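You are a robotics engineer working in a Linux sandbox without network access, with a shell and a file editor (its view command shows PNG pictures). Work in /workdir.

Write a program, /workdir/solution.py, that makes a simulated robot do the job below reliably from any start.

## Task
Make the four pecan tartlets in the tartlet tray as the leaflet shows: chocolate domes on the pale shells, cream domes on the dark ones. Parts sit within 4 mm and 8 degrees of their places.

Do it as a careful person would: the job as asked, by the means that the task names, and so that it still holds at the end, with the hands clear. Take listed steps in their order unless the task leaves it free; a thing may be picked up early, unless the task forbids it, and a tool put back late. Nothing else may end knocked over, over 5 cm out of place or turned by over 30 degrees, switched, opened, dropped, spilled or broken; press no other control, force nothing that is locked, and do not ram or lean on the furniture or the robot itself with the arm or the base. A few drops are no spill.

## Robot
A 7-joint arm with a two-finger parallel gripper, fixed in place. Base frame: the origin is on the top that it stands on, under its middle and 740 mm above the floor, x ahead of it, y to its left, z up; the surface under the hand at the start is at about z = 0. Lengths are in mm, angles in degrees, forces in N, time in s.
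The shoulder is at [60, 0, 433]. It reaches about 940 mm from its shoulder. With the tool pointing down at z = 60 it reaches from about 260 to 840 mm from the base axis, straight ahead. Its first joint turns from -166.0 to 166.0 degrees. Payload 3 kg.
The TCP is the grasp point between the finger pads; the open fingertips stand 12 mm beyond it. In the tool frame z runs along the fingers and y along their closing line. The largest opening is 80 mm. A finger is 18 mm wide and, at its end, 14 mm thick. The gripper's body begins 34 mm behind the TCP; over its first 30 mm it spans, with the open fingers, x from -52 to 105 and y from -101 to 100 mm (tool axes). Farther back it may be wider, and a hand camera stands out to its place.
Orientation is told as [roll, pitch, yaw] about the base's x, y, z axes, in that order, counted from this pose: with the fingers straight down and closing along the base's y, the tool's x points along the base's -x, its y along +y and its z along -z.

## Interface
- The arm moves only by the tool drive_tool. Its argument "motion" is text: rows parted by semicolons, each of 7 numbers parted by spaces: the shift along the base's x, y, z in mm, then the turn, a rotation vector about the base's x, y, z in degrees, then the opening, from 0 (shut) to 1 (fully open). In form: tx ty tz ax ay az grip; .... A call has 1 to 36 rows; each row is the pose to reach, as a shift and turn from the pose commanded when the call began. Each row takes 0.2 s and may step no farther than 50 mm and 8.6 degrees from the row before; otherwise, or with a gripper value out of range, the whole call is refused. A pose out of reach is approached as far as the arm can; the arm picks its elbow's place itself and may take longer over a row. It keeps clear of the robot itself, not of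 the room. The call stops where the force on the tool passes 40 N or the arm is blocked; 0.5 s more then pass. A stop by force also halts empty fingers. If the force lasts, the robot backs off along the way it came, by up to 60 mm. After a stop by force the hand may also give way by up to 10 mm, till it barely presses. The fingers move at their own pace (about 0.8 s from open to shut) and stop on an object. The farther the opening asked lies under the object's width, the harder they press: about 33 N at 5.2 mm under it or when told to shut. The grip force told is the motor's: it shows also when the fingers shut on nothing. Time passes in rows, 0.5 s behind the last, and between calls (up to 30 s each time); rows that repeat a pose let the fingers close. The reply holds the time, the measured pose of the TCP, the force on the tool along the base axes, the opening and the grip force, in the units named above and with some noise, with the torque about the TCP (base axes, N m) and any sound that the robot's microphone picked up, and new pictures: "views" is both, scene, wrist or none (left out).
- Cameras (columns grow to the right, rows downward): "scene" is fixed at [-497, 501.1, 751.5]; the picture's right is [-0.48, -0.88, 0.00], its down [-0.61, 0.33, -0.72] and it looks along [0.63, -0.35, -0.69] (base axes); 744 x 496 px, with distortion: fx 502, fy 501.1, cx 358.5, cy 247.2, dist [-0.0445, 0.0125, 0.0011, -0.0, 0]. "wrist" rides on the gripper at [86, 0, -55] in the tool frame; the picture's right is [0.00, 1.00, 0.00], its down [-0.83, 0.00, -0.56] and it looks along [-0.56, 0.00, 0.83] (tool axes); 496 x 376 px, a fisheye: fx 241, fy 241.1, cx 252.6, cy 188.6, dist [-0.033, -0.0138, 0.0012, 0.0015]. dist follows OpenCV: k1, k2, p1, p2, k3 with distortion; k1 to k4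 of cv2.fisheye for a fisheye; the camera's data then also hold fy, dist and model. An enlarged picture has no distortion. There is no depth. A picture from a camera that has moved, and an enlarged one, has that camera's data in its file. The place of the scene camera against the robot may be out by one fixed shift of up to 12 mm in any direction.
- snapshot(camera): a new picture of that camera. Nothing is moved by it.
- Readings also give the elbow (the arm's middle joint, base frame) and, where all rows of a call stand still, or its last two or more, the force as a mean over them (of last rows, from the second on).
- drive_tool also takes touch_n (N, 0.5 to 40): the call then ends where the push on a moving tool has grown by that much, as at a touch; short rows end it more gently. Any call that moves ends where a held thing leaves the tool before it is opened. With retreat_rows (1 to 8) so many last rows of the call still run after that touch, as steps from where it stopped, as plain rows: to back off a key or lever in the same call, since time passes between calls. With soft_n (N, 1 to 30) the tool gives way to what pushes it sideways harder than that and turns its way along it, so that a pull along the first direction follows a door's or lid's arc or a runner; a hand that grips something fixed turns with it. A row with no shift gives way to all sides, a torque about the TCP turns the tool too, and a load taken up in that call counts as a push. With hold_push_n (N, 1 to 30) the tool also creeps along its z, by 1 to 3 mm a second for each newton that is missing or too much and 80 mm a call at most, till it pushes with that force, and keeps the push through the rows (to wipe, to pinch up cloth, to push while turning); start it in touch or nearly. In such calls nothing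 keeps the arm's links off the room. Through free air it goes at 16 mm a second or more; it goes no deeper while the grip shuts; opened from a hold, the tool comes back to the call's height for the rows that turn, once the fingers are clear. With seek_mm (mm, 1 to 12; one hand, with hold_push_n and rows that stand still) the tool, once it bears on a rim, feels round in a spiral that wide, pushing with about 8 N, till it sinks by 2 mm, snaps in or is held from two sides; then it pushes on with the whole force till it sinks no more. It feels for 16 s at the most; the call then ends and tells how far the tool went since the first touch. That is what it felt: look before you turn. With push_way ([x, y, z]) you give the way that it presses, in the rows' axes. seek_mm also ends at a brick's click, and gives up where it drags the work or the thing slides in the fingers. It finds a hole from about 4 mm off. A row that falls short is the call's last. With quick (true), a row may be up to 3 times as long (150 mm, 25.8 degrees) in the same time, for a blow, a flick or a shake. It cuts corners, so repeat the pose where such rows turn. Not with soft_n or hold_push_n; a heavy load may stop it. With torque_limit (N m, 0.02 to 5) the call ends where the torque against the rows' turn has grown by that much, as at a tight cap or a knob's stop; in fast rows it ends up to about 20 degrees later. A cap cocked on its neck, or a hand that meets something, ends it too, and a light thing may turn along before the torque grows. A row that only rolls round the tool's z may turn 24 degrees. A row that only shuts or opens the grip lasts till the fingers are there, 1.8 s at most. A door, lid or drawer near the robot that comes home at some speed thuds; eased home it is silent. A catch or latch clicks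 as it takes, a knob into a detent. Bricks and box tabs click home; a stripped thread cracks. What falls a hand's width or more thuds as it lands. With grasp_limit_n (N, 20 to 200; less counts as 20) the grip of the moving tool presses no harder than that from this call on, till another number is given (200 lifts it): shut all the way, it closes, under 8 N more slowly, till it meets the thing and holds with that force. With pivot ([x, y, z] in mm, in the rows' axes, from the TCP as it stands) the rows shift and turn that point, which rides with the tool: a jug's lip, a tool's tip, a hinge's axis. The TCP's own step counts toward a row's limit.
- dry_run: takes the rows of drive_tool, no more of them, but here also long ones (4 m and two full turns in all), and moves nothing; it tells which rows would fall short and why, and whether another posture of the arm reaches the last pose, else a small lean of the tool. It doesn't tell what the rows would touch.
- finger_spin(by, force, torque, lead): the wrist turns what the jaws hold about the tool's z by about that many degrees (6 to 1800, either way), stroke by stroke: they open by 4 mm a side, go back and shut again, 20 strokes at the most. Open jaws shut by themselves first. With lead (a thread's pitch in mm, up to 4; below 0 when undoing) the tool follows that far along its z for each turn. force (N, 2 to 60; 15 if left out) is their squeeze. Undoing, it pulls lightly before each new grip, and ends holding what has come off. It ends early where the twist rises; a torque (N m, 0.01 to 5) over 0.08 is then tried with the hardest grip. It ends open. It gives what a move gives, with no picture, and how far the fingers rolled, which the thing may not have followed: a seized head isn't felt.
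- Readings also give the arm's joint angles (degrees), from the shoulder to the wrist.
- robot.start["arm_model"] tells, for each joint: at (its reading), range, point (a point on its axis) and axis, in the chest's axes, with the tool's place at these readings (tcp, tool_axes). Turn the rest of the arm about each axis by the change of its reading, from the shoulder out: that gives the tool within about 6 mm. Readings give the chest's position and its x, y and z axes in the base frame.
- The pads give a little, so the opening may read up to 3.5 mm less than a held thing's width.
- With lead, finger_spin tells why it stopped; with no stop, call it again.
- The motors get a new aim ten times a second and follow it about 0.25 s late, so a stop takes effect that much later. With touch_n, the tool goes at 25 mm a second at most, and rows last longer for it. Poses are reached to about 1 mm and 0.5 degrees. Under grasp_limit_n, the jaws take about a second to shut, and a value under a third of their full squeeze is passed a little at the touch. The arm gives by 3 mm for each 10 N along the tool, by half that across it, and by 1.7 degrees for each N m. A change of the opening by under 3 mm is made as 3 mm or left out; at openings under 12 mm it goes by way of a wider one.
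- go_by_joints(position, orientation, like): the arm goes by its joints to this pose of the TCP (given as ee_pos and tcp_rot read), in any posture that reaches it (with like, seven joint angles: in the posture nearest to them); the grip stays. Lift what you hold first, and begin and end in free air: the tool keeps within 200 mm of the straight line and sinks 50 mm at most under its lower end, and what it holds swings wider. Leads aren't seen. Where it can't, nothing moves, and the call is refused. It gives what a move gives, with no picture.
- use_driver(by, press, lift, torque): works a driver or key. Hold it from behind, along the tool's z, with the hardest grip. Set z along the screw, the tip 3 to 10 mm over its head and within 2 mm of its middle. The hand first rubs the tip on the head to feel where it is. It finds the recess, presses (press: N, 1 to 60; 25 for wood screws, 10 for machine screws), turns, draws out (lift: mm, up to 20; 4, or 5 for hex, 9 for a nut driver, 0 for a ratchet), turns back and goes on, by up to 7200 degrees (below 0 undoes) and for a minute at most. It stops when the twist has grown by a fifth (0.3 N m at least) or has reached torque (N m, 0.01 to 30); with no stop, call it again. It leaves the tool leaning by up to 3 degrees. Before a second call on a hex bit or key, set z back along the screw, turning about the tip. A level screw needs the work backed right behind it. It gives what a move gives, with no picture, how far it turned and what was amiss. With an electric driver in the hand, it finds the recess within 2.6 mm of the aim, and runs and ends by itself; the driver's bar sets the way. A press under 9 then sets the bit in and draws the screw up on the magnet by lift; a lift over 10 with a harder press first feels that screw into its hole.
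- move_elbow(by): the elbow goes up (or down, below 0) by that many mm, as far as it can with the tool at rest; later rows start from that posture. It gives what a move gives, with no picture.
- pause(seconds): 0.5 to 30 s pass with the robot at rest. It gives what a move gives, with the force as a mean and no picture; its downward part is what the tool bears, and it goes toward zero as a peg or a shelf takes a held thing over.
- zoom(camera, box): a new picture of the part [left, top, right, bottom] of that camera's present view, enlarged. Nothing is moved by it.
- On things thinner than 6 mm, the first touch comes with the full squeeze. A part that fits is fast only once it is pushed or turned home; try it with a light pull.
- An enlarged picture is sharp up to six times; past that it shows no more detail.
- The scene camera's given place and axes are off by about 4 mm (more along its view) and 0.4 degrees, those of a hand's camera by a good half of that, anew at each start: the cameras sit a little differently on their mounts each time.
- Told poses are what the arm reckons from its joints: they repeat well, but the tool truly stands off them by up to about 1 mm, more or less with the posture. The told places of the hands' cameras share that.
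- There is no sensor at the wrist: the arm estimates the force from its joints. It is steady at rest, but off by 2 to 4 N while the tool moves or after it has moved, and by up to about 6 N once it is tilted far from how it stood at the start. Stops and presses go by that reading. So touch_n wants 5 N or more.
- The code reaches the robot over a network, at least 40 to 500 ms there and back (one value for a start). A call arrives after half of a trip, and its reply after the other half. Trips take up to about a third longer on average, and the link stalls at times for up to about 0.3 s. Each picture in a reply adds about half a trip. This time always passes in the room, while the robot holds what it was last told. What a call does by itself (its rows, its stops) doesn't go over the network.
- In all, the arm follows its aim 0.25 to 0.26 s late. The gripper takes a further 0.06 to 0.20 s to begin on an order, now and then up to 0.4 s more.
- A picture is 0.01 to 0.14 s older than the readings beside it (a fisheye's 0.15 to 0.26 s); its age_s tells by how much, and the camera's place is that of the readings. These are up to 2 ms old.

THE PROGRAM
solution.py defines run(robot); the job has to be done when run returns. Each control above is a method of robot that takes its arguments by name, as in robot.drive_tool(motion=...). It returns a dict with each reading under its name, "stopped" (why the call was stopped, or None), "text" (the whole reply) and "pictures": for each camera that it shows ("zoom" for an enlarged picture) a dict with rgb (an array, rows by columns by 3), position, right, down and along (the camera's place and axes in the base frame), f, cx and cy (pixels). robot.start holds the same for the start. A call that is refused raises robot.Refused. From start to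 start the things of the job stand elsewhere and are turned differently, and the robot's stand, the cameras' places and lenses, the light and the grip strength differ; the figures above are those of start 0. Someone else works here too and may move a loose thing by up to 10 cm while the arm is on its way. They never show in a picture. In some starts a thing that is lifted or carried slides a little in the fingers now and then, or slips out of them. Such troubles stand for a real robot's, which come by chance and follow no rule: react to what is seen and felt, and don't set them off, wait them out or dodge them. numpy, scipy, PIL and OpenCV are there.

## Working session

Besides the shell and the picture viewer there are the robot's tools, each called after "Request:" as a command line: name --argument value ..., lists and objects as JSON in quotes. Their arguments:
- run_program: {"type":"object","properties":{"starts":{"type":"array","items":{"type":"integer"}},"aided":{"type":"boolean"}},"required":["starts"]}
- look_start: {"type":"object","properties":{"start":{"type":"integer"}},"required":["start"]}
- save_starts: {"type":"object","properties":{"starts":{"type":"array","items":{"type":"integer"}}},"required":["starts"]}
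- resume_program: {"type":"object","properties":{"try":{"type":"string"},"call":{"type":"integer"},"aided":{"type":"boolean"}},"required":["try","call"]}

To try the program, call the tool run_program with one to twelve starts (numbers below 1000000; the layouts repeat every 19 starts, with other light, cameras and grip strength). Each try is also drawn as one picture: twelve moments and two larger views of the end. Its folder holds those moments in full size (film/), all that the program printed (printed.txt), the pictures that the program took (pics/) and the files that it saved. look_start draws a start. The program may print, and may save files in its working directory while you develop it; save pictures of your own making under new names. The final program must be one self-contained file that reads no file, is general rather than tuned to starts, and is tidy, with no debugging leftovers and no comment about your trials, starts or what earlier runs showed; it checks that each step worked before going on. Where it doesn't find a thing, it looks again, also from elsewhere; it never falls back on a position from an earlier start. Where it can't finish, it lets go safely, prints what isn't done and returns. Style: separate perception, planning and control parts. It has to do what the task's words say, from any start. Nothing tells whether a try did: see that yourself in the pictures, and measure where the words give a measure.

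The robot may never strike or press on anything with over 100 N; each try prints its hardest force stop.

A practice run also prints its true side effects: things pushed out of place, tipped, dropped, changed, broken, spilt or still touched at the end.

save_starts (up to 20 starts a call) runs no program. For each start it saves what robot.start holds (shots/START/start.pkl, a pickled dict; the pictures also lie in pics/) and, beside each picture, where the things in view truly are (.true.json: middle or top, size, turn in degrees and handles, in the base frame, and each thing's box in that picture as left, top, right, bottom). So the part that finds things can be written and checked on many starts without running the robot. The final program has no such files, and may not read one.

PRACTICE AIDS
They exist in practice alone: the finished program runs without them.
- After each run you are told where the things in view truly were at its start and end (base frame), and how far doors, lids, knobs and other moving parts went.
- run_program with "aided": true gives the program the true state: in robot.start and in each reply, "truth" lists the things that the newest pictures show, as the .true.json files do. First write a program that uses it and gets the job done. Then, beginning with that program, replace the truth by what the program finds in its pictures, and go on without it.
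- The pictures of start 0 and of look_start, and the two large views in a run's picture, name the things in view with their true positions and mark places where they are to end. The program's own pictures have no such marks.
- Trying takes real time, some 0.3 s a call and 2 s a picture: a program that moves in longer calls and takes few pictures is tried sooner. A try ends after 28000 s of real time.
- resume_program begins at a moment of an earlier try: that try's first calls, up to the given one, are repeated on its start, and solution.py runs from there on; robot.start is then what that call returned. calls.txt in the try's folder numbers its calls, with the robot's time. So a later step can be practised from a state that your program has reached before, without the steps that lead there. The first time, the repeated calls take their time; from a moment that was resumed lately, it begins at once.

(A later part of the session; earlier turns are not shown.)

```bash
cd /workdir; sed -n 20,355p dev/p3_job.py
```

```text
    LIGHT_HOLD = 1.1

    def __init__(self, robot):
        self.robot = robot
        self.opening = FULLY_OPEN
        self.last_felt = None
        self._read(robot.start)

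    def _read(self, reply):
        self.pose = Pose(reply["ee_pos"], turn("xyz", reply["tcp_rot"]) @ TOOL_DOWN)
        self.joints = np.array(reply["joint angles"], float)
        self.width, self.squeeze = reply["gripper_width"], reply["grip_force"]
        self.lost_touch = "left the tool" in (reply["stopped"] or "")
        self.stopped = None if self.lost_touch else reply["stopped"]
        if self.squeeze > 0.35 or self.lost_touch:
            self.last_felt = self.pose.p

    def _drive(self, steps, **options):
        rows = [" ".join(f"{value:.4f}" for value in (*step, self.opening / FULLY_OPEN)) for step in steps]
        self._read(self.robot.drive_tool(motion="; ".join(rows), **options))

    def slide(self, goal, speed=80.0, feeling=False):
        """Move the tool straight to a near pose, if feeling only up to a touch. Tells how far it stays from it."""
        for _ in range(3):
            step = self.pose.step_to(goal)
            count = int(min(35, max(np.linalg.norm(step[:3]) / speed / self.ROW_TIME, np.linalg.norm(step[3:]) / 5) + 2))
            shares = (1 - np.cos(np.linspace(0, np.pi, count + 1)[1:])) / 2
            self._drive(np.outer(np.r_[shares, 1], step), **({"touch_n": self.TOUCH} if feeling else {}))
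            if not self.lost_touch:
                break
        return self.pose.distance(goal)

    def wipe(self, shift):
        """Press the tool down on what it touches and move it along."""
        self._drive(np.outer(np.r_[np.zeros(6), np.linspace(0, 1, 18), 1], np.r_[shift, 0, 0, 0]),
                    hold_push_n=self.PRESS, push_way=[0, 0, -1])

    def swing(self, pose, joints):
        """Go to a pose by the joints. Tells whether the robot took the order."""
        orientation = Rotation.from_matrix(pose.R @ TOOL_DOWN).as_euler("xyz", degrees=True)
        for _ in range(3):
            try:
                self._read(self.robot.go_by_joints(position=pose.p.tolist(), orientation=orientation.tolist(),
                                                   like=joints.tolist()))
            except self.robot.Refused:
                return False
            if not self.lost_touch:
                break
        return True

    def settle(self):
        self._read(self.robot.pause(seconds=0.5))

    def set_fingers(self, opening):
        self.opening = min(opening, FULLY_OPEN)
        self._drive(np.zeros((2, 6)))

    def resting_place(self):
        """The jaws rest only at whole millimetres from some origin. Find such a place near the present opening."""
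        place = self.width
        for hop, step in ((4, 0.16), (0, 0.08), (4, 0.04)):
            self.set_fingers(place + hop + 0.5)
            place += step if self.width < self.opening else -step
        return place

    def grip(self, width):
        """Close by millimetres till the part is felt, for all the parts break or dent in a firm grip.

        Jaws that stall short of their order may squeeze with all their force, so each order lies as far
        over a resting place as it can.
        """
        for limit in width - 0.6 - np.arange(5):
            self.set_fingers(width + 5)
            if self.squeeze > self.TOUCH:
                break
            place = self.resting_place()
            self.set_fingers(place - np.ceil(place - limit) + 0.39)
            if self.squeeze > self.LIGHT_HOLD:
                return True
        return False

    def let_go(self):
        self.set_fingers(self.width + 9)


class Eyes:
    """The hand camera."""

    def __init__(self, robot, arm, world):
        self.robot, self.arm, self.world = robot, arm, world
        self.lens = View(robot.start["pictures"]["wrist"], Pose(), [])
        self.on_tool = arm.pose.inverse() @ self.lens.told
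        self.mount = Pose()

    def _view(self, picture, things):
        view = View(picture, self.mount, self.world.blocks() + things)
        view.blocks += hand_blocks(self.tool(view), self.arm.width)
        return view

    def tool(self, view):
        """Where the tool stood when the view was taken."""
        return view.told @ self.on_tool.inverse()

    def wide(self, things=()):
        """The whole view, with some low things counted as being in the way."""
        return self._view(self.robot.snapshot(camera="wrist")["pictures"]["wrist"], list(things))

    def of_tray(self):
        return self.wide(self.world.columns(wider=2))

    def of_part(self, part):
        """An enlarged view of a part and what is round it."""
        camera = self.arm.pose @ self.on_tool
        pixels = self.lens.project(part.middle + (part.kind.shape.radius + 17) * circle(12) @ camera.R.T, camera)
        half = min(max(np.ptp(pixels, axis=0).max() / 2, 30), self.lens.size.min() / 2)
        middle = np.clip((pixels.min(axis=0) + pixels.max(axis=0)) / 2, half, self.lens.size - half)
        corner, side = np.int32(middle - half), int(2 * half)
        box = [int(value) for value in (*corner, *(corner + side))]
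        picture = self.robot.zoom(camera="wrist", box=box)["pictures"]["zoom"]
        return self._view(picture, self.world.low_things(part.middle, wider=2))


@dataclass
class Load:
    """A part in the hand."""
    part: Part
    pose: Pose          # in the tool's frame
    width: float
    slack: float = 0.0  # how much of a tilt in the fingers is left for the part to settle by itself
    markings: np.ndarray = None

    def __post_init__(self):
        self.up = self.pose.R[:, 2]

    @property
    def hold(self):
        """The tool's pose in the frame that is to stand upright on a seat, with the part just over it."""
        shape, up = self.part.kind.shape, self.pose.R[:, 2]
        back = unit(np.cross(up, self.up)) * min(angle_between(up, self.up), self.slack)
        frame = Pose(self.pose.apply(shape.height / 2 * UP), self.pose.R).nudged(np.r_[0, 0, 0, back])
        return (frame @ Pose(frame.local(self.pose.apply(shape.points))[:, 2].min() * UP)).inverse()


class Mover:
    """Takes the arm about on planned ways."""

    def __init__(self, arm, world, kinematics):
        self.arm, self.world, self.kinematics = arm, world, kinematics
        self.planner = Planner(kinematics)
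        self.load = None

    def body(self):
        if self.load:
            return Body(self.kinematics, self.load.width, load=self.load.pose, kind=self.load.part.kind)
        return Body(self.kinematics, FULLY_OPEN)

    def way(self):
        return self.world.obstacles(CARRY_LEVEL if self.load else EMPTY_LEVEL)

    def travel(self, goal):
        """Go to a posture along a clear way. Tells whether there is one."""
        stops = self.planner.route(self.arm.joints, goal, self.body(), self.way())
        for joints in stops or []:
            if not self.arm.swing(self.kinematics.pose(joints), joints):
                self.planner.refused.append(self.kinematics.pose(joints))
                return False
            if self.arm.stopped:
                raise Trouble(f"the arm was stopped on its way: {self.arm.stopped}")
        if stops:
            self.arm.settle()
        return stops is not None

    def travel_to_one(self, postures):
        """Go to the first of the postures that can be reached, and tell which."""
        waiting = list(range(min(len(postures), 80)))
        for _ in waiting[:12]:
            index = waiting[np.argmin(self.planner.doubt(np.array(postures)[waiting]).round(1))]
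            if self.travel(postures[index]):
                return index
            waiting.remove(index)
        raise OutOfReach("found no way for the arm")

    def look_at(self, point, distance, apart_from=(), turned_from=()):
        self.travel_to_one(self.planner.lookouts(self.arm.joints, point, distance, self.body(), self.way(),
                                                 apart_from, turned_from))

    def tour(self, radius, shift):
        """Stop at places round the robot from which the hand camera overlooks the table."""
        angles = np.clip(np.array(SURVEY_ANGLES) + shift, -110, 110)
        for angle in angles[::1 if abs(self.arm.joints[0] - angles[0]) < abs(self.arm.joints[0] - angles[-1]) else -1]:
            joints, _ = self.kinematics.postures([Pose(around_arm(radius, angle, SURVEY_HEIGHT), tool_axes(angle, -22))])
            if len(joints) and self.travel(joints[np.argmin(np.abs(joints[:, 4]))]):
                yield

    def rise(self):
        """Straight up, till the hand and its load are over the loose parts."""
        body = self.body()
        bottom = (body.centres(self.arm.joints[None])[0, :, 2] - body.radii).min()
        if bottom < 70:
            self.arm.slide(self.arm.pose.shifted(max(self.way().level + 5 - bottom, 18) * UP), speed=50)

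    def withdraw(self):
        """Take the empty hand off what it was at."""
        if self.arm.opening < FULLY_OPEN:
            if self.arm.squeeze > 0.35:
                self.arm.let_go()
            self.rise()
            self.arm.set_fingers(FULLY_OPEN)


# ----------------------------------------------------------------------------------------------
# The job
# ----------------------------------------------------------------------------------------------

class Scout:
    """Keeps what is known of the table up to date."""

    def __init__(self, mover, eyes, world):
        self.mover, self.eyes, self.world = mover, eyes, world
        self.table = None
        self.tours = itertools.cycle(SURVEY_TOURS)

    def first_survey(self):
        """Find the leaflet, the tray and the parts."""
        arm = self.mover.arm
        arm.slide(Pose([*arm.pose.p[:2], SURVEY_HEIGHT], arm.pose.R), speed=120)
        views = []
        for _ in SURVEY_TOURS:
            views += [self.eyes.wide() for _ in self.mover.tour(*next(self.tours))]
            self.table = table_colour(views)
            self.world.leaflet = find_leaflet(views, self.table)
            if self.world.leaflet is None:
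                continue
            for view in views:
                view.blocks += leaflet_blocks(self.world.leaflet)
            self.world.tray = find_tray(views, self.table)
            if self.world.tray:
                self.world.tray_home = self.world.tray.p
                self.note_parts(views, ARM_AXIS, 960)
                self.world.note_rail()
                return
        raise Trouble("could not find the tray and the leaflet")

    def calibrate(self):
        """Find the camera's place on the hand from views of the tray with the hand turned all round."""
        views = []
        for _ in range(4):
            self.mover.look_at(self.world.tray.p, 250, turned_from=[self.eyes.tool(view) for view in views])
            views.append(self.eyes.of_tray())
        mount = find_mount(views, self.world.tray)
        if mount is None:
            self.find_tray_again()
            raise Trouble("the views of the tray do not agree")
        self.eyes.mount = mount
        self.check_tray()

    def survey_again(self):
        self.note_parts([self.eyes.wide() for _ in self.mover.tour(*next(self.tours))], ARM_AXIS, 960)

    def note_parts(self, views, centre, half):
        stacks = [part.column(wider=1.5) for part in self.world.stacked()]
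        self.world.revise(find_parts(views, self.table, centre, half, stacks), views, centre, half)

    def search_near(self, point):
        self.mover.look_at(point, 300)
        self.note_parts([self.eyes.wide()], point, 260)

    def search_stack(self, well, kind):
        """Look for a part that may have fallen on a tartlet."""
        stack, part = self.world.stack(well), Part(kind, self.world.fallen(self.world.seat(well, 0)))
        self.mover.look_at(part.middle, 190)
        self.check_tray()
        fit = self.fit(part, [self.eyes.of_part(replace(part, kind=stack[0].kind))], shift=9, tilt=10)
        if fit.support > 0.75 and all(fit.pose.distance(layer.pose) > 7 for layer in stack
                                      if layer.kind.shape.height == kind.shape.height):
            part.pose = fit.pose
            self.world.loose.append(part)

    def search(self, kind, point):
        """Look near a point, then in the tray, then all over the table, till no part of a kind is missing."""
        self.search_near(point)
        if self.world.lacks(kind):
            self.search_near(self.world.tray.p)
        for well in sorted(WELLS, key=lambda well: np.linalg.norm(self.world.seat(well, 0).p - point)):
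            if self.world.lacks(kind) and self.world.layers[well]:
                self.search_stack(well, kind)
        if self.world.lacks(kind):
            self.survey_again()

    def find_tray_again(self):
        self.mover.look_at(self.world.tray.p, 380)
        tray = find_tray([self.eyes.wide()], self.table)
        tray = tray or find_tray([self.eyes.wide() for _ in self.mover.tour(*next(self.tours))], self.table)
        if tray is None:
            raise Trouble("lost sight of the tray")
        self.world.move_tray(tray)

    def check_tray(self):
        """The tray's place as the camera sees it from where it is now."""
        view, load = self.eyes.of_tray(), self.mover.load
        if load:
            side = load.part.kind.shape.radius + 3
            view.blocks.append(Box((-side, -side, 0), (side, side, 20), self.eyes.tool(view) @ load.pose))
        fit = fit_pose([view], TRAY, self.world.tray, np.array([4, 4, 3, 0.3, 0.3, 1]), spans=(8, 6, 4, 3, 2, 2))
        if fit.support < 0.55:
            self.find_tray_again()
            raise Trouble("the tray is not where it was")
        self.world.tray = upright([*fit.pose.p[:2], 0], fit.pose.yaw)

    def fit(self, part, views, shift, tilt):
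        """Fit a part to close views, as it looks against what it lies on."""
        shape = shape_against(part.kind, self.world.backdrops(part.middle))
        if part.kind is not PECAN:
            return fit_part(views, shape, part.pose, shift, tilt)
        fit, part.face_down = fit_pecan(views, shape, part, shift, tilt)
        return fit

    def confirm(self, part):
        """Look at a loose part and what lies round it before going for it, and give the close view."""
        self.mover.look_at(part.middle, 170, turned_from=part.setbacks)
        self.note_parts([self.eyes.wide()], part.middle, 180)
        view = self.eyes.of_part(part)
        try:
            self.locate(part, [view], 0.68 if part in self.world.loose else 0.85)
        except Trouble:
            self.world.disbelieve(part)
            raise
        self.world.loose = [other for other in self.world.loose if other.pose.distance(part.pose) > 15] + [part]
        return view

    def locate(self, part, views, support=0.4):
        """Bring a loose part's pose up to date with close views of it."""
        tilt = 1 if self.world.on_rail(part.middle) else 3 if self.world.stack_at(part.middle) else 10
        fit = self.fit(part, views, shift=6, tilt=tilt)
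        if min(fit.latest, fit.merit) < support:
            raise Trouble(f"a {part.kind.name} is not where it was seen")
```

```bash
cd /workdir; cat dev/p2_plan.py
```

```text
# ----------------------------------------------------------------------------------------------
# Planning
# ----------------------------------------------------------------------------------------------

FULLY_OPEN = 80.0
FINGER_PLAY = 14.0    # how much wider than a part the fingers stand while they go round it
CARRY_LEVEL = 36.0    # just over the loose parts
EMPTY_LEVEL = 42.0
SURVEY_HEIGHT = 400.0
SURVEY_ANGLES = (-100, -58, -16, 26, 68, 110)
SURVEY_TOURS = ((380, 0), (330, 21), (420, -21))  # radius, and shift of the angles
ROLL_LEAN = -50       # of the hand as it takes a pecan to roll it
ROLL_ANGLE = 78       # as far as the hand can then swing over the table
ROLL_OVER_END = ((-16, 15.0), (-7, 14.3), (1, 10.8))  # the way of its middle from there: onward, and over the table
CAMERA = Pose((86, 0, -55), turn("xz", [-34, 90]))


def tool_axes(yaw, lean):
    """The tool pointing down, with its wrist leaning towards the camera's side."""
    return turn("yz", [-lean, yaw]) @ TOOL_DOWN


class Kinematics:
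    """The arm's joints, for many postures at once."""

    def __init__(self, start):
        model = start["arm_model"]
        chest = Pose(start["chest position"], np.transpose(start["chest axes"]))
        self.rest = np.array(model["at"], float)
        self.low, self.high = np.transpose(model["range"])
        self.points = chest.apply(model["point"])
        self.axes = unit(np.array(model["axis"]) @ chest.R.T)
        self.tool = chest @ Pose(model["tcp"], np.transpose(model["tool_axes"]))
        self.crosses = [np.cross(np.eye(3), axis) for axis in self.axes]

    def forward(self, joints):
        """The tool's place and axes, and each joint's point and axis."""
        angles = np.radians(joints - self.rest)[..., None, None]
        R, shift, points, axes = np.tile(np.eye(3), (len(joints), 1, 1)), 0, [], []
        for index, cross in enumerate(self.crosses):
            points.append(R @ self.points[index] + shift)
            axes.append(R @ self.axes[index])
            angle = angles[:, index]
            R = R @ (np.eye(3) + np.sin(angle) * cross + (1 - np.cos(angle)) * (cross @ cross))
            shift = points[-1] - R @ self.points[index]
        return R @ self.tool.p + shift, R @ self.tool.R, np.stack(points, axis=1), np.stack(axes, axis=1)

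    def pose(self, joints):
        place, R, _, _ = self.forward(joints[None])
        return Pose(place[0], R[0])

    def room(self, joints):
        """How far each joint is from its ends."""
        return np.minimum(joints - self.low, self.high - joints)

    def solve(self, places, rotations, joints, free=np.ones(7), rounds=14):
        """The postures nearest to the given ones that reach these poses, and whether they do."""
        for _ in range(rounds):
            place, R, points, axes = self.forward(joints)
            error = np.hstack([(places - place) / 300, np.cross(R, rotations, axis=1).sum(axis=2) / 2])
            slopes = np.concatenate([np.cross(axes, place[:, None] - points) / 300, axes], axis=2) * free[:, None]
            gram = slopes.transpose(0, 2, 1) @ slopes + 1e-3 * np.eye(6)
            step = np.degrees(slopes @ np.linalg.solve(gram, error[..., None]))[..., 0]
            joints = joints + step * 25 / np.maximum(np.abs(step).max(axis=1, keepdims=True), 25)
        middle = (self.low + self.high) / 2
        joints = middle + (joints - middle + 180) % 360 - 180
        return joints, (np.linalg.norm(error, axis=1) < 0.003) & (self.room(joints).min(axis=1) > 2.5)

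    def postures(self, poses):
        """Postures for these tool poses, one for each roll of the forearm, and the index of each one's pose."""
        places, rotations = np.array([pose.p for pose in poses]), np.array([pose.R for pose in poses])
        rolls = [0, 20, 45] + ([75, 105, 130, 150] if reach(places).min() < 330 else [])
        rolls = np.unique(np.outer(rolls, [-1, 1]))
        index, roll = np.repeat(np.arange(len(poses)), len(rolls)), np.tile(rolls, len(poses))
        swing = azimuth(places - 200 * rotations[:, :, 2])[index]
        yaw = np.degrees(np.arctan2(-rotations[:, 1, 0], -rotations[:, 0, 0]))[index]
        seeds = np.stack(np.broadcast_arrays(swing, 25, 0, 135, roll, 20, swing - yaw - roll), axis=1)
        joints, found = self.solve(places[index], rotations[index], seeds, free=np.arange(7) != 4, rounds=20)
        return joints[found], index[found]


def hand_spheres():
    """The hand and its camera as spheres (x, y, z, radius) in the tool's frame."""
    return np.array([(x, y, -46, 12) for x in (-8, 8) for y in np.linspace(-89, 89, 9)]
                    + [(0, y, -78, 30 - abs(y) / 13) for y in np.linspace(-78, 78, 5)]
                    + [(-41, y, z, 11) for y in (-10, 10) for z in (-61, -81)]
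                    + [(x, y, z, 0) for x, z in ((96, -48), (110, -69)) for y in (-21, 0, 21)]
                    + [(93, -8, -66, 15), (93, 8, -66, 15), (55, 0, -88, 14)]
                    + [(0, 0, z, 47) for z in (-145, -190, -240)], float)


class Body:
    """The arm, the hand and what it holds, as spheres. The fingers open from a width by some play."""

    def __init__(self, kinematics, width, play=0.0, load=None, kind=None):
        self.kinematics, self.load = kinematics, load
        inner = (width + play) / 2
        tips = [(x, side * y, 12, 0) for side in (-1, 1) for x in (-9, 9) for y in (width / 2, inner + 14)]
        tips += [(0, side * (inner + 10), -4, 11) for side in (-1, 1)]
        if load is not None:
            rings = kind.shape.points.reshape(-1, 60, 3)[[0, 1], ::5].reshape(-1, 3)
            tips += [(*point, 0) for point in load.apply(rings)]
        hand = np.vstack([hand_spheres(), [(0, side * (inner + 19), -24, 14) for side in (-1, 1)]])
        self.in_tool = np.vstack([tips, hand])[:, :3]
        self.radii = np.r_[np.array(tips)[:, 3], hand[:, 3] + 2, 80, 60, 50, 32, 32, 56, 50]
        self.floors = np.where(np.arange(len(self.radii)) < len(tips), 0.5, BOARD_TOP + 3)

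    def centres(self, joints):
        place, R, points, axes = self.kinematics.forward(joints)
        wrist, along, aside = points[:, 4], axes[:, 4], axes[:, 5]
        arm = [points[:, 3]] + [wrist - back * along + out * aside
                                for back, out in ((220, 0), (180, 45), (120, 80), (70, 88), (0, 68), (0, 0))]
        return np.concatenate([place[:, None] + self.in_tool @ R.transpose(0, 2, 1), np.stack(arm, axis=1)], axis=1)


class Obstacles:
    """What the arm has to keep clear of: tall blocks, low things on the table, and the table."""

    def __init__(self, blocks, things, level=0.0):
        self.blocks, self.things, self.level = blocks, things, level

    def intrusion(self, body, joints, extra=0.0):
        """How deep each posture reaches into the margins round the obstacles; extra widens them."""
        centres = body.centres(joints)
        bottoms = centres[..., 2] - body.radii
        depth = np.maximum(np.maximum(body.floors, self.level) + min(extra, 3) - bottoms, 0) ** 2
        for block in self.blocks:
            depth += np.maximum(9 + extra + body.radii - block.distance(centres), 0) ** 2
        low = bottoms < 65 + extra
        spots, radii = centres[low], np.broadcast_to(body.radii, low.shape)[low]
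        depth[low] += sum(np.maximum(2 + extra + radii - thing.distance(spots), 0) ** 2 for thing in self.things)
        return np.sqrt(depth.sum(axis=1))


def hold_pose(kind, grip_turn, lean):
    """The tool's pose in a part's frame: tips as low as they may be, pads bearing well inside their edges."""
    sin, cos = np.sin(np.radians(abs(lean))), np.cos(np.radians(lean))
    inset = (kind.hold_height - kind.tip_height) / (sin + cos)
    x = min(abs(lean) / 20, 1) * (9 - inset)
    z = 12 - (kind.hold_height - kind.tip_height - (9 - x) * sin) / cos
    R = tool_axes(grip_turn, lean)
    return Pose(kind.hold_height * UP - R @ [np.sign(lean) * x, 0, z], R)


def release_height(kind, hold):
    """How far over its seat a part in this hold is let go, so that the fingertips touch nothing."""
    corners = hold.apply([(x, y, 12) for x in (-9, 9) for y in (-kind.shape.radius, kind.shape.radius)])
    return max(0.5, kind.tip_limit - corners[:, 2].min())


@dataclass
class Stance:
    """A way to come at a part or a seat from above."""
    hold: Pose          # of the tool, in the frame of the part or the seat
    lift: float         # of the hover over that
    joints: np.ndarray  # at the hover
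    cost: float
    width: float = 0.0


class World:
    """What is known to lie where, and what that leaves to do."""

    def __init__(self):
        self.leaflet, self.tray, self.loose = None, None, []
        self.layers = dict.fromkeys(WELLS, 0)
        self.sightings = []    # everywhere that a part has been seen
        self.vacated = []      # flat places from which one was taken
        self.duds = []         # what was taken for a part, but was not there on a closer look
        self.rail = []
        self.tray_home = None  # where the tray stood at first, till it has been drawn back that way

    def move_tray(self, pose):
        """Take over a new place of the tray, with all that lies on it."""
        for part in self.loose:
            if self.on_tray(part.middle):
                part.pose = pose @ self.tray.inverse() @ part.pose
        self.tray = pose

    def note_rail(self):
        """The pecans lie in a row on a rail. Where some are missing, it may go on at either end."""
        places = np.array([part.pose.p for part in self.loose if part.kind is PECAN])
        lines = [upright((a + b) / 2, np.degrees(np.arctan2(*(b - a)[1::-1]))) for a, b in itertools.combinations(places, 2)]
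        rows = [(line, line.local(places)[np.abs(line.local(places)[:, 1]) < 6, 0]) for line in lines]
        rows = [(line, along) for line, along in rows if np.ptp(along) < RAIL_LENGTH - 50]
        if rows:
            line, along = max(rows, key=lambda row: (len(row[1]), np.ptp(row[1])))
            end = RAIL_LENGTH * 7 / 8
            self.rail = [Box((along.max() - end, -7, -RAIL_TOP), (along.min() + end, 7, -2), line)]

    def seat(self, well, layer):
        return self.tray @ Pose((*well, RECIPE[well][layer].seat))

    def stack(self, well):
        return [Part(RECIPE[well][layer], self.seat(well, layer)) for layer in range(self.layers[well])]

    def stacked(self):
        return [part for well in WELLS for part in self.stack(well)]

    def well_at(self, point):
        return next((well for well in WELLS if np.linalg.norm(self.tray.local(point)[:2] - well) < 34), None)

    def stack_at(self, point):
        well = self.well_at(point)
        return self.stack(well) if well else []

    def on_tray(self, point):
        return np.all(np.abs(self.tray.local(point)[:2]) < TRAY_HALF)

    def on_rail(self, point):
        return point[2] > RAIL_TOP + 3 and any(piece.distance(point * [1, 1, 0] + 5 * UP) < 0 for piece in self.rail)

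    def fallen(self, pose):
        """Where a part would come to rest under a pose."""
        well, z = self.well_at(pose.p), TRAY_TOP if self.on_tray(pose.p) else BOARD_TOP / 2
        if well:
            z = RECIPE[well][min(self.layers[well], len(RECIPE[well]) - 1)].seat
        return upright([*pose.p[:2], z], pose.yaw)

    def settled(self, pose):
        """A pose that was seen to be about level, set square on what lies under it."""
        z = pose.p[2]
        if self.on_tray(pose.p):
            z = max(z, self.fallen(pose).p[2])
        else:
            z = next((level for level in (0, BOARD_TOP, RAIL_TOP) if abs(level - z) < 3), z)
        return upright([*pose.p[:2], z], pose.yaw) if pose.tilt < 4 else pose

    def next_kind(self, well):
        return RECIPE[well][self.layers[well]]

    def open_wells(self):
        """The unfinished wells in working order, layer by layer.

        First come those whose part has got into them or onto the tray, then those next to the robot's plate.
        """
        def rank(well):
            places = [part.middle for part in self.loose if part.kind is self.next_kind(well)]
            return (self.layers[well], well not in map(self.well_at, places), not any(map(self.on_tray, places)),
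                    STAND[0].distance(self.seat(well, 0).p))

        return sorted((well for well, count in self.layers.items() if count < len(RECIPE[well])), key=rank)

    def lacks(self, kind):
        """Whether fewer loose parts of a kind are known than the tartlets still need."""
        needed = sum(RECIPE[well][count:].count(kind) for well, count in self.layers.items())
        return sum(part.kind is kind and not part.doubtful for part in self.loose) < needed

    def fault(self, well, part):
        """In what a part differs from the next layer of a well; None if it sits there."""
        off = self.seat(well, self.layers[well]).inverse() @ part.pose
        shift = np.linalg.norm(off.apply(part.kind.shape.height / 2 * UP)[:2])
        askew = 0 if part.kind.shape.round else abs((off.yaw + 90) % 180 - 90)
        if part.overturned:
            return "lies overturned"
        if shift > (3.8 if part.kind is FILLING else 2.8) or abs(off.p[2]) > 5 or off.tilt > 7 or askew > 5:
            return f"sits {max(shift, abs(off.p[2])):.1f} mm and {max(off.tilt, askew):.0f} degrees off its place"
        return None

    def count_in(self, well, part):
        self.loose.remove(part)
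        self.layers[well] += 1

    def choose(self, well):
        """The loose part to put in this well next, if one is known."""
        def rank(part):
            return (self.well_at(part.middle) != well, 2 * part.doubtful - 3 * self.on_tray(part.middle) + len(part.setbacks),
                    part.pose.distance(self.tray))

        return min((part for part in self.loose if part.kind is self.next_kind(well)), key=rank, default=None)

    def disbelieve(self, part):
        self.loose = [other for other in self.loose if other is not part]
        self.duds.append(copy.copy(part))

    def spare_places(self, kind):
        """Free, flat places where a part can be set down, those in easy reach first."""
        taken = np.array([part.middle for part in self.loose] + [self.tray.apply((*well, 0)) for well in WELLS])
        places = [place for place in self.vacated if np.linalg.norm(taken - place.p, axis=1).min() > 85]
        return [upright(place.p, azimuth(place.p) + yaw) for place in sorted(places, key=lambda p: abs(reach(p.p) - 480))[:3]
                for yaw in ((0,) if kind.shape.round else (0, 90))]

    def revise(self, found, views, centre, half):
        """Take over what the views show of a square of the table; the stacks in the tray are watched apart."""
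        def failures(part):
            return sum(dud.kind is part.kind and dud.pose.distance(part.pose) < 25 for dud in self.duds)

        found = [replace(part, doubtful=part.doubtful or failures(part) > 0) for part in found
                 if not self.stack_at(part.middle) and failures(part) + part.doubtful < 3]
< truncated lines 291-294 >
...and any(view.sees(known.middle + 42 * circle(8)).all() for view in views))
            if twin:
                found.remove(twin)
                known.pose = known.pose.shifted((twin.middle - known.middle) * [1, 1, 0])
                known.doubtful = twin.doubtful
            elif in_sight:
                self.loose.remove(known)
        for part in found:
            if self.on_tray(part.middle):
                part.pose = self.fallen(part.pose)
        self.loose += found
        self.sightings += [part.middle for part in found if not part.doubtful]

    def blocks(self):
        """The tall things. Behind the leaflet and the parts the room is not known, so that is barred as well."""
        if self.leaflet is None:
            return list(STAND)
        walls = []
        for skew in (-12, 12):
            frame = upright(self.leaflet.p, self.leaflet.yaw + skew)
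            depth = max([225] + [frame.local(place)[1] + 150 for place in self.sightings])
            walls.append(Box((-2000, depth, -500), (2000, depth + 1000, 2000), frame))
        return [*STAND, *leaflet_blocks(self.leaflet), *walls]

    def columns(self, work_at=None, wider=0.0):
        """The parts as obstacles. Of those at the point of work only the stack counts, and a little lower."""
        def near(part):
            return work_at is not None and np.linalg.norm((part.middle - work_at)[:2]) < 25

        stacked = [part for part in self.stacked() if part.kind is not FILLING]
        return ([part.column(wider) for part in self.loose + stacked if not near(part)]
                + [part.column(lower=2.5) for part in stacked if near(part)])

    def tray_block(self):
        corner = np.array([*TRAY_HALF, TRAY_TOP - 1.5])
        return Box(-corner, corner, self.tray)

    def low_things(self, work_at=None, wider=0.0):
        return self.columns(work_at, wider) + ([self.tray_block()] if self.tray else [])

    def backdrops(self, point):
        """The blocks that may show behind a part at a point, with their colours, from the bottom up."""
        stack = self.stack_at(point)
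        tops = [layer for layer in stack if layer is stack[-1] or layer.kind is FILLING]
        return [(self.tray_block(), TRAY_COLOUR)] + [
            (layer.column(wider=3.5 * (layer.kind is FILLING)), layer.kind.colour) for layer in tops]

    def obstacles(self, level=0.0, work_at=None):
        """The obstacles for a way at or over a level, or for work on what lies at a point."""
        rail = [] if work_at is not None and self.on_rail(work_at) else self.rail
        return Obstacles([*self.blocks(), SELF_GUARD], self.low_things(work_at) + rail, level)


class Planner:
    LEANS = (0, 8, 15, 22, 28, -12, -22, -32, -42)

    def __init__(self, kinematics):
        self.kinematics = kinematics
        self.refused = []  # poses to which the robot would not go

    def doubt(self, joints):
        """How near each posture comes to a refused pose."""
        place, R, _, _ = self.kinematics.forward(joints)
        unlike = [np.hypot(np.linalg.norm(place - pose.p, axis=1) / 60, np.linalg.norm(R - pose.R, axis=(1, 2)) / 0.5)
                  for pose in self.refused]
        return 1 - np.min([np.ones(len(joints)), *unlike], axis=0)

    def strain(self, joints, body, obstacles):
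        """How awkward each posture is; infinite where it comes too near to something."""
        cramped = np.sum(np.maximum(1 - self.kinematics.room(joints) / 22, 0) ** 2, axis=1)
        twisted = (joints[:, 2] / 70) ** 2 + np.abs(joints[:, 4]) / 200
        stretched = np.maximum(55 - joints[:, 3], 0) / 25
        tight = obstacles.intrusion(body, joints, extra=9) / 7
        strain = 3 * cramped + twisted + stretched + tight + 5 * self.doubt(joints)
        return np.where(obstacles.intrusion(body, joints) > 0, np.inf, strain)

    @staticmethod
    def travel(start, goals):
        return np.max(np.abs(goals - start) * [1, 1, 1.3, 1, 1.3, 1, 0.6], axis=-1) / 110

    @staticmethod
    def likeness(R, earlier):
        """How much a turn of the tool is like those of some earlier poses."""
        return sum(max(0, 6 - Pose(R=R).angle(other) / 14) for other in earlier)

    def holds(self, kind):
        """The holds on a kind of part, each with its width and its handicap; those off its middle are for tight spots."""
        holds = [(hold_pose(kind, grip_turn, lean), width, abs(lean) / 22 + (lean < 0) / 4 + grip_turn / 90)
                 for (grip_turn, width), lean in itertools.product(kind.grips, self.LEANS)]
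        return holds + [(hold_pose(kind, grip_turn, 0) @ Pose((aside, 0, 0)), width, 4 + grip_turn / 90)
                        for (grip_turn, width), aside in itertools.product(kind.grips, (-6, 6))]

    def stances(self, target, is_round, hold, body, obstacles, level):
        """Ways to bring the tool to a hold on the target, turned as its symmetry allows."""
        holds = [upright((0, 0, 0), yaw) @ hold for yaw in range(0, 360, 15 if is_round else 180)]
        poses = [target @ turned for turned in holds]
        joints, index = self.kinematics.postures(poses)
        costs = self.strain(joints, body, obstacles)
        joints, index, costs = (array[np.isfinite(costs)] for array in (joints, index, costs))
        if not len(joints):
            return []
        lifts = np.maximum(level - (body.centres(joints)[..., 2] - body.radii).min(axis=1), 18)
        places = np.array([poses[i].p for i in index]) + np.outer(lifts, UP)
        hovers, found = self.kinematics.solve(places, np.array([poses[i].R for i in index]), joints, rounds=7)
        costs = (costs + self.strain(hovers, body, obstacles)) / 2
        return [Stance(holds[index[k]], lifts[k], hovers[k], costs[k]) for k in np.flatnonzero(found & np.isfinite(costs))]

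    def seatings(self, start, seat, kind, hold, width, obstacles):
        """Ways to set a held part on its seat, best first."""
        body = Body(self.kinematics, width, FINGER_PLAY / 2)
        level = CARRY_LEVEL + 5 + kind.tip_height
        stances = self.stances(seat.shifted(release_height(kind, hold) * UP), kind.shape.round, hold, body,
                               obstacles, level)
        return sorted(stances, key=lambda stance: stance.cost + self.travel(start, stance.joints))

    def grasps(self, start, part, obstacles, seat, seat_obstacles):
        """Ways to take a part such that it can then be set on its seat, best first."""
        grasps, kind = [], part.kind
        for hold, width, handicap in self.holds(kind):
            if len(grasps) > 8 and handicap > min(grasp.cost for grasp in grasps):
                continue
            ends = self.seatings(start, seat, kind, hold, width, seat_obstacles)
            if not ends:
                continue
            end_joints, end_costs = np.array([end.joints for end in ends]), np.array([end.cost for end in ends])
            body = Body(self.kinematics, width, FINGER_PLAY)
            level = CARRY_LEVEL + 7 + kind.tip_height
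            for grasp in self.stances(part.pose, kind.shape.round, hold, body, obstacles, level):
                R = part.pose.R @ grasp.hold.R
                slant = abs(np.degrees(np.arcsin(R[2, 1])))
                grasp.width = width
                grasp.cost += (handicap + slant / 4 + self.likeness(R, part.setbacks) / 2
                               + self.travel(start, grasp.joints) / 2
                               + np.min(end_costs + self.travel(grasp.joints, end_joints) / 2))
                grasps.append(grasp)
        return sorted(grasps, key=lambda grasp: grasp.cost)

    def rolls(self, start, part, obstacles):
        """Ways to roll an overturned pecan on its spot, best first: over its end if face down, else about its length."""
        (grip_turn, width), rolls = part.kind.grips[part.pose.tilt > 60], []
        body = Body(self.kinematics, width, FINGER_PLAY)
        frame = upright(part.middle - part.kind.shape.height / 2 * UP, part.pose.yaw)
        for roll in self.stances(frame, False, hold_pose(part.kind, grip_turn, ROLL_LEAN), body, obstacles, EMPTY_LEVEL):
            tool = frame @ roll.hold
            sweep = [tool.swung(part.middle, -angle * tool.R[:, 1]).shifted(7 * UP) for angle in np.linspace(0, ROLL_ANGLE, 5)]
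            joints, found = self.kinematics.solve(np.array([pose.p for pose in sweep]), np.array([pose.R for pose in sweep]),
                                                  np.tile(roll.joints, (len(sweep), 1)))
            ends_face_down = (sweep[-1].R @ tool.R.T @ part.rolled(180 * part.face_down).R)[2, 2] < -0.6
            cost = (self.strain(joints, body, obstacles).max() + self.travel(joints[0], joints[-1]) + 10 * ends_face_down
                    + self.travel(start, roll.joints) / 2 + self.likeness(tool.R, part.setbacks) / 2)
            if found.all() and np.isfinite(cost):
                rolls.append(replace(roll, hold=part.pose.inverse() @ tool, cost=cost, width=width))
        return sorted(rolls, key=lambda roll: roll.cost)

    def can_seat(self, start, seat, kind, obstacles):
        return any(self.seatings(start, seat, kind, hold, width, obstacles) for hold, width, _ in self.holds(kind))

    def presses(self, start, point, obstacles):
        """Ways to set the shut fingers just over a point, best first."""
        body, stances = Body(self.kinematics, 0), []
        for lean in (0, 15, -15):
            hold = Pose(tool_axes(0, lean) @ [np.sign(lean) * -9, 0, -12] + 2 * UP, tool_axes(0, lean))
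            stances += self.stances(Pose(point), True, hold, body, obstacles, 65)
        return sorted(stances, key=lambda stance: stance.cost + angle_between(stance.hold.R[:, 2], -UP) / 10
                      + self.travel(start, stance.joints))

    def lookouts(self, start, target, distance, body, obstacles, apart_from=(), turned_from=()):
        """Postures that look down at the target from about that far, best first.

        They look from another side than the hand did at some earlier poses, or are turned against others.
        """
        poses, costs, eyes = [], [], [pose.apply(CAMERA.p) for pose in apart_from]
        for yaw, lean, aside, scale in itertools.product(range(0, 360, 30), (-25, -10, 5, 22), (0, 20), (1, 1.4)):
            R = tool_axes(yaw, lean)
            sight = R @ CAMERA.R @ turn("x", aside)[:, 2]
            eye = target - scale * distance * sight
            if not any(block.hides(eye, target + 35 * circle(6)).any() for block in obstacles.blocks):
                poses.append(Pose(eye - R @ CAMERA.p, R))
                costs.append(angle_between(sight, -UP) / 25 + 2 * (scale - 1) + abs(lean) / 60
                             + sum(max(0, 3 - angle_between(sight, target - other) / 10) for other in eyes)
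                             + self.likeness(R, turned_from))
        if not poses:
            return []
        joints, index = self.kinematics.postures(poses)
        costs = np.array(costs)[index] + self.strain(joints, body, obstacles) + self.travel(start, joints)
        return [joints[k] for k in np.argsort(costs) if np.isfinite(costs[k])]

    def faults(self, joints, body, obstacles):
        """What is wrong with postures on the way: too near to something, cramped, or carrying high or aslant."""
        faults = [obstacles.intrusion(body, joints, extra=8),
                  np.linalg.norm(np.maximum(8 - self.kinematics.room(joints), 0), axis=1)]
        if body.load is not None:
            place, R, _, _ = self.kinematics.forward(joints)
            faults += [np.maximum((place + R @ body.load.p)[:, 2] - obstacles.level - 8, 0) / 12,
                       np.maximum(angle_between(R @ body.load.R[:, 2], UP) - 8, 0) / 12]
        return np.stack(faults, axis=1)

    @staticmethod
    def between(stops, body, spacing):
        """Postures along straight joint moves through the stops, close enough to miss nothing."""
        path = [stops[0]]
        for a, b in zip(stops, stops[1:]):
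            hops = np.linalg.norm(np.diff(body.centres(np.linspace(a, b, 5)), axis=0), axis=2).max(axis=1)
            path += list(np.linspace(a, b, int(hops.sum() / spacing) + 3)[1:])

    def relax(self, path, body, obstacles):
        """Pull a path tight, like a band that the faults push aside."""
        path, count = path.copy(), len(path) - 2
        tension = 0.15 * np.kron(2 * np.eye(count) - np.eye(count, k=1) - np.eye(count, k=-1), np.eye(7))
        probes = np.vstack([np.zeros(7), 0.05 * np.eye(7)])
        for damping in np.geomspace(0.01, 1.0, 22):
            faults = self.faults((path[1:-1, None] + probes).reshape(-1, 7), body, obstacles).reshape(count, 8, -1)
            slopes = (faults[:, 1:] - faults[:, :1]) / 0.05
            pull = 0.15 * np.diff(path, 2, axis=0) - np.einsum("njf,nf->nj", slopes, faults[:, 0])
            stiffness = tension + block_diag(*(slopes @ slopes.transpose(0, 2, 1))) + damping * np.eye(7 * count)
            step = np.linalg.solve(stiffness, pull.ravel()).reshape(count, 7)
            path[1:-1] += step * 8 / max(np.abs(step).max(), 8)
        return path

    def thin_out(self, path, body, obstacles):
        """The fewest stops of a path between which straight joint moves do about as well; None if it is blocked."""
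        allowed = obstacles.intrusion(body, path[[0, -1]], extra=2)
        carried = self.faults(path, body, obstacles)[:, 2:].sum(axis=1)
        stops, here = [], 0
        while here < len(path) - 1:
            for there in range(len(path) - 1, here, -1):
                if np.abs(path[there] - path[here])[:6].max() > 65 and there > here + 1:
                    continue
                move = self.between(path[[here, there]], body, 10)
                near_end = np.abs(move[:, None] - path[[0, -1]]).max(axis=2) < 12
                if (np.all(obstacles.intrusion(body, move, extra=2) <= 0.5 + np.max(near_end * allowed, axis=1))
                        and self.kinematics.room(path[there]).min() > 2
                        and self.faults(move, body, obstacles)[:, 2:].sum(axis=1).max() < carried[here:there + 1].max() + 1):
                    break
            else:
                return None
            stops.append(path[there])
            here = there
        return stops

    def route(self, start, goal, body, obstacles):
        """Stops on a clear way from one posture to another; None if none is found."""
        drawn_in = [[np.r_[end[0], pitch, 0, 145, end[4], 35 - pitch, end[6]] for end in (start, goal)] for pitch in (10, -15)]
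        for detour in [[]] + drawn_in:
            path = self.between([start, *detour, goal], body, 40)
            if body.load is not None or detour or obstacles.intrusion(body, path, extra=5).max() > 0:
                path = self.relax(path, body, obstacles)
            stops = self.thin_out(path, body, obstacles)
            if stops:
                return stops
        return None
```

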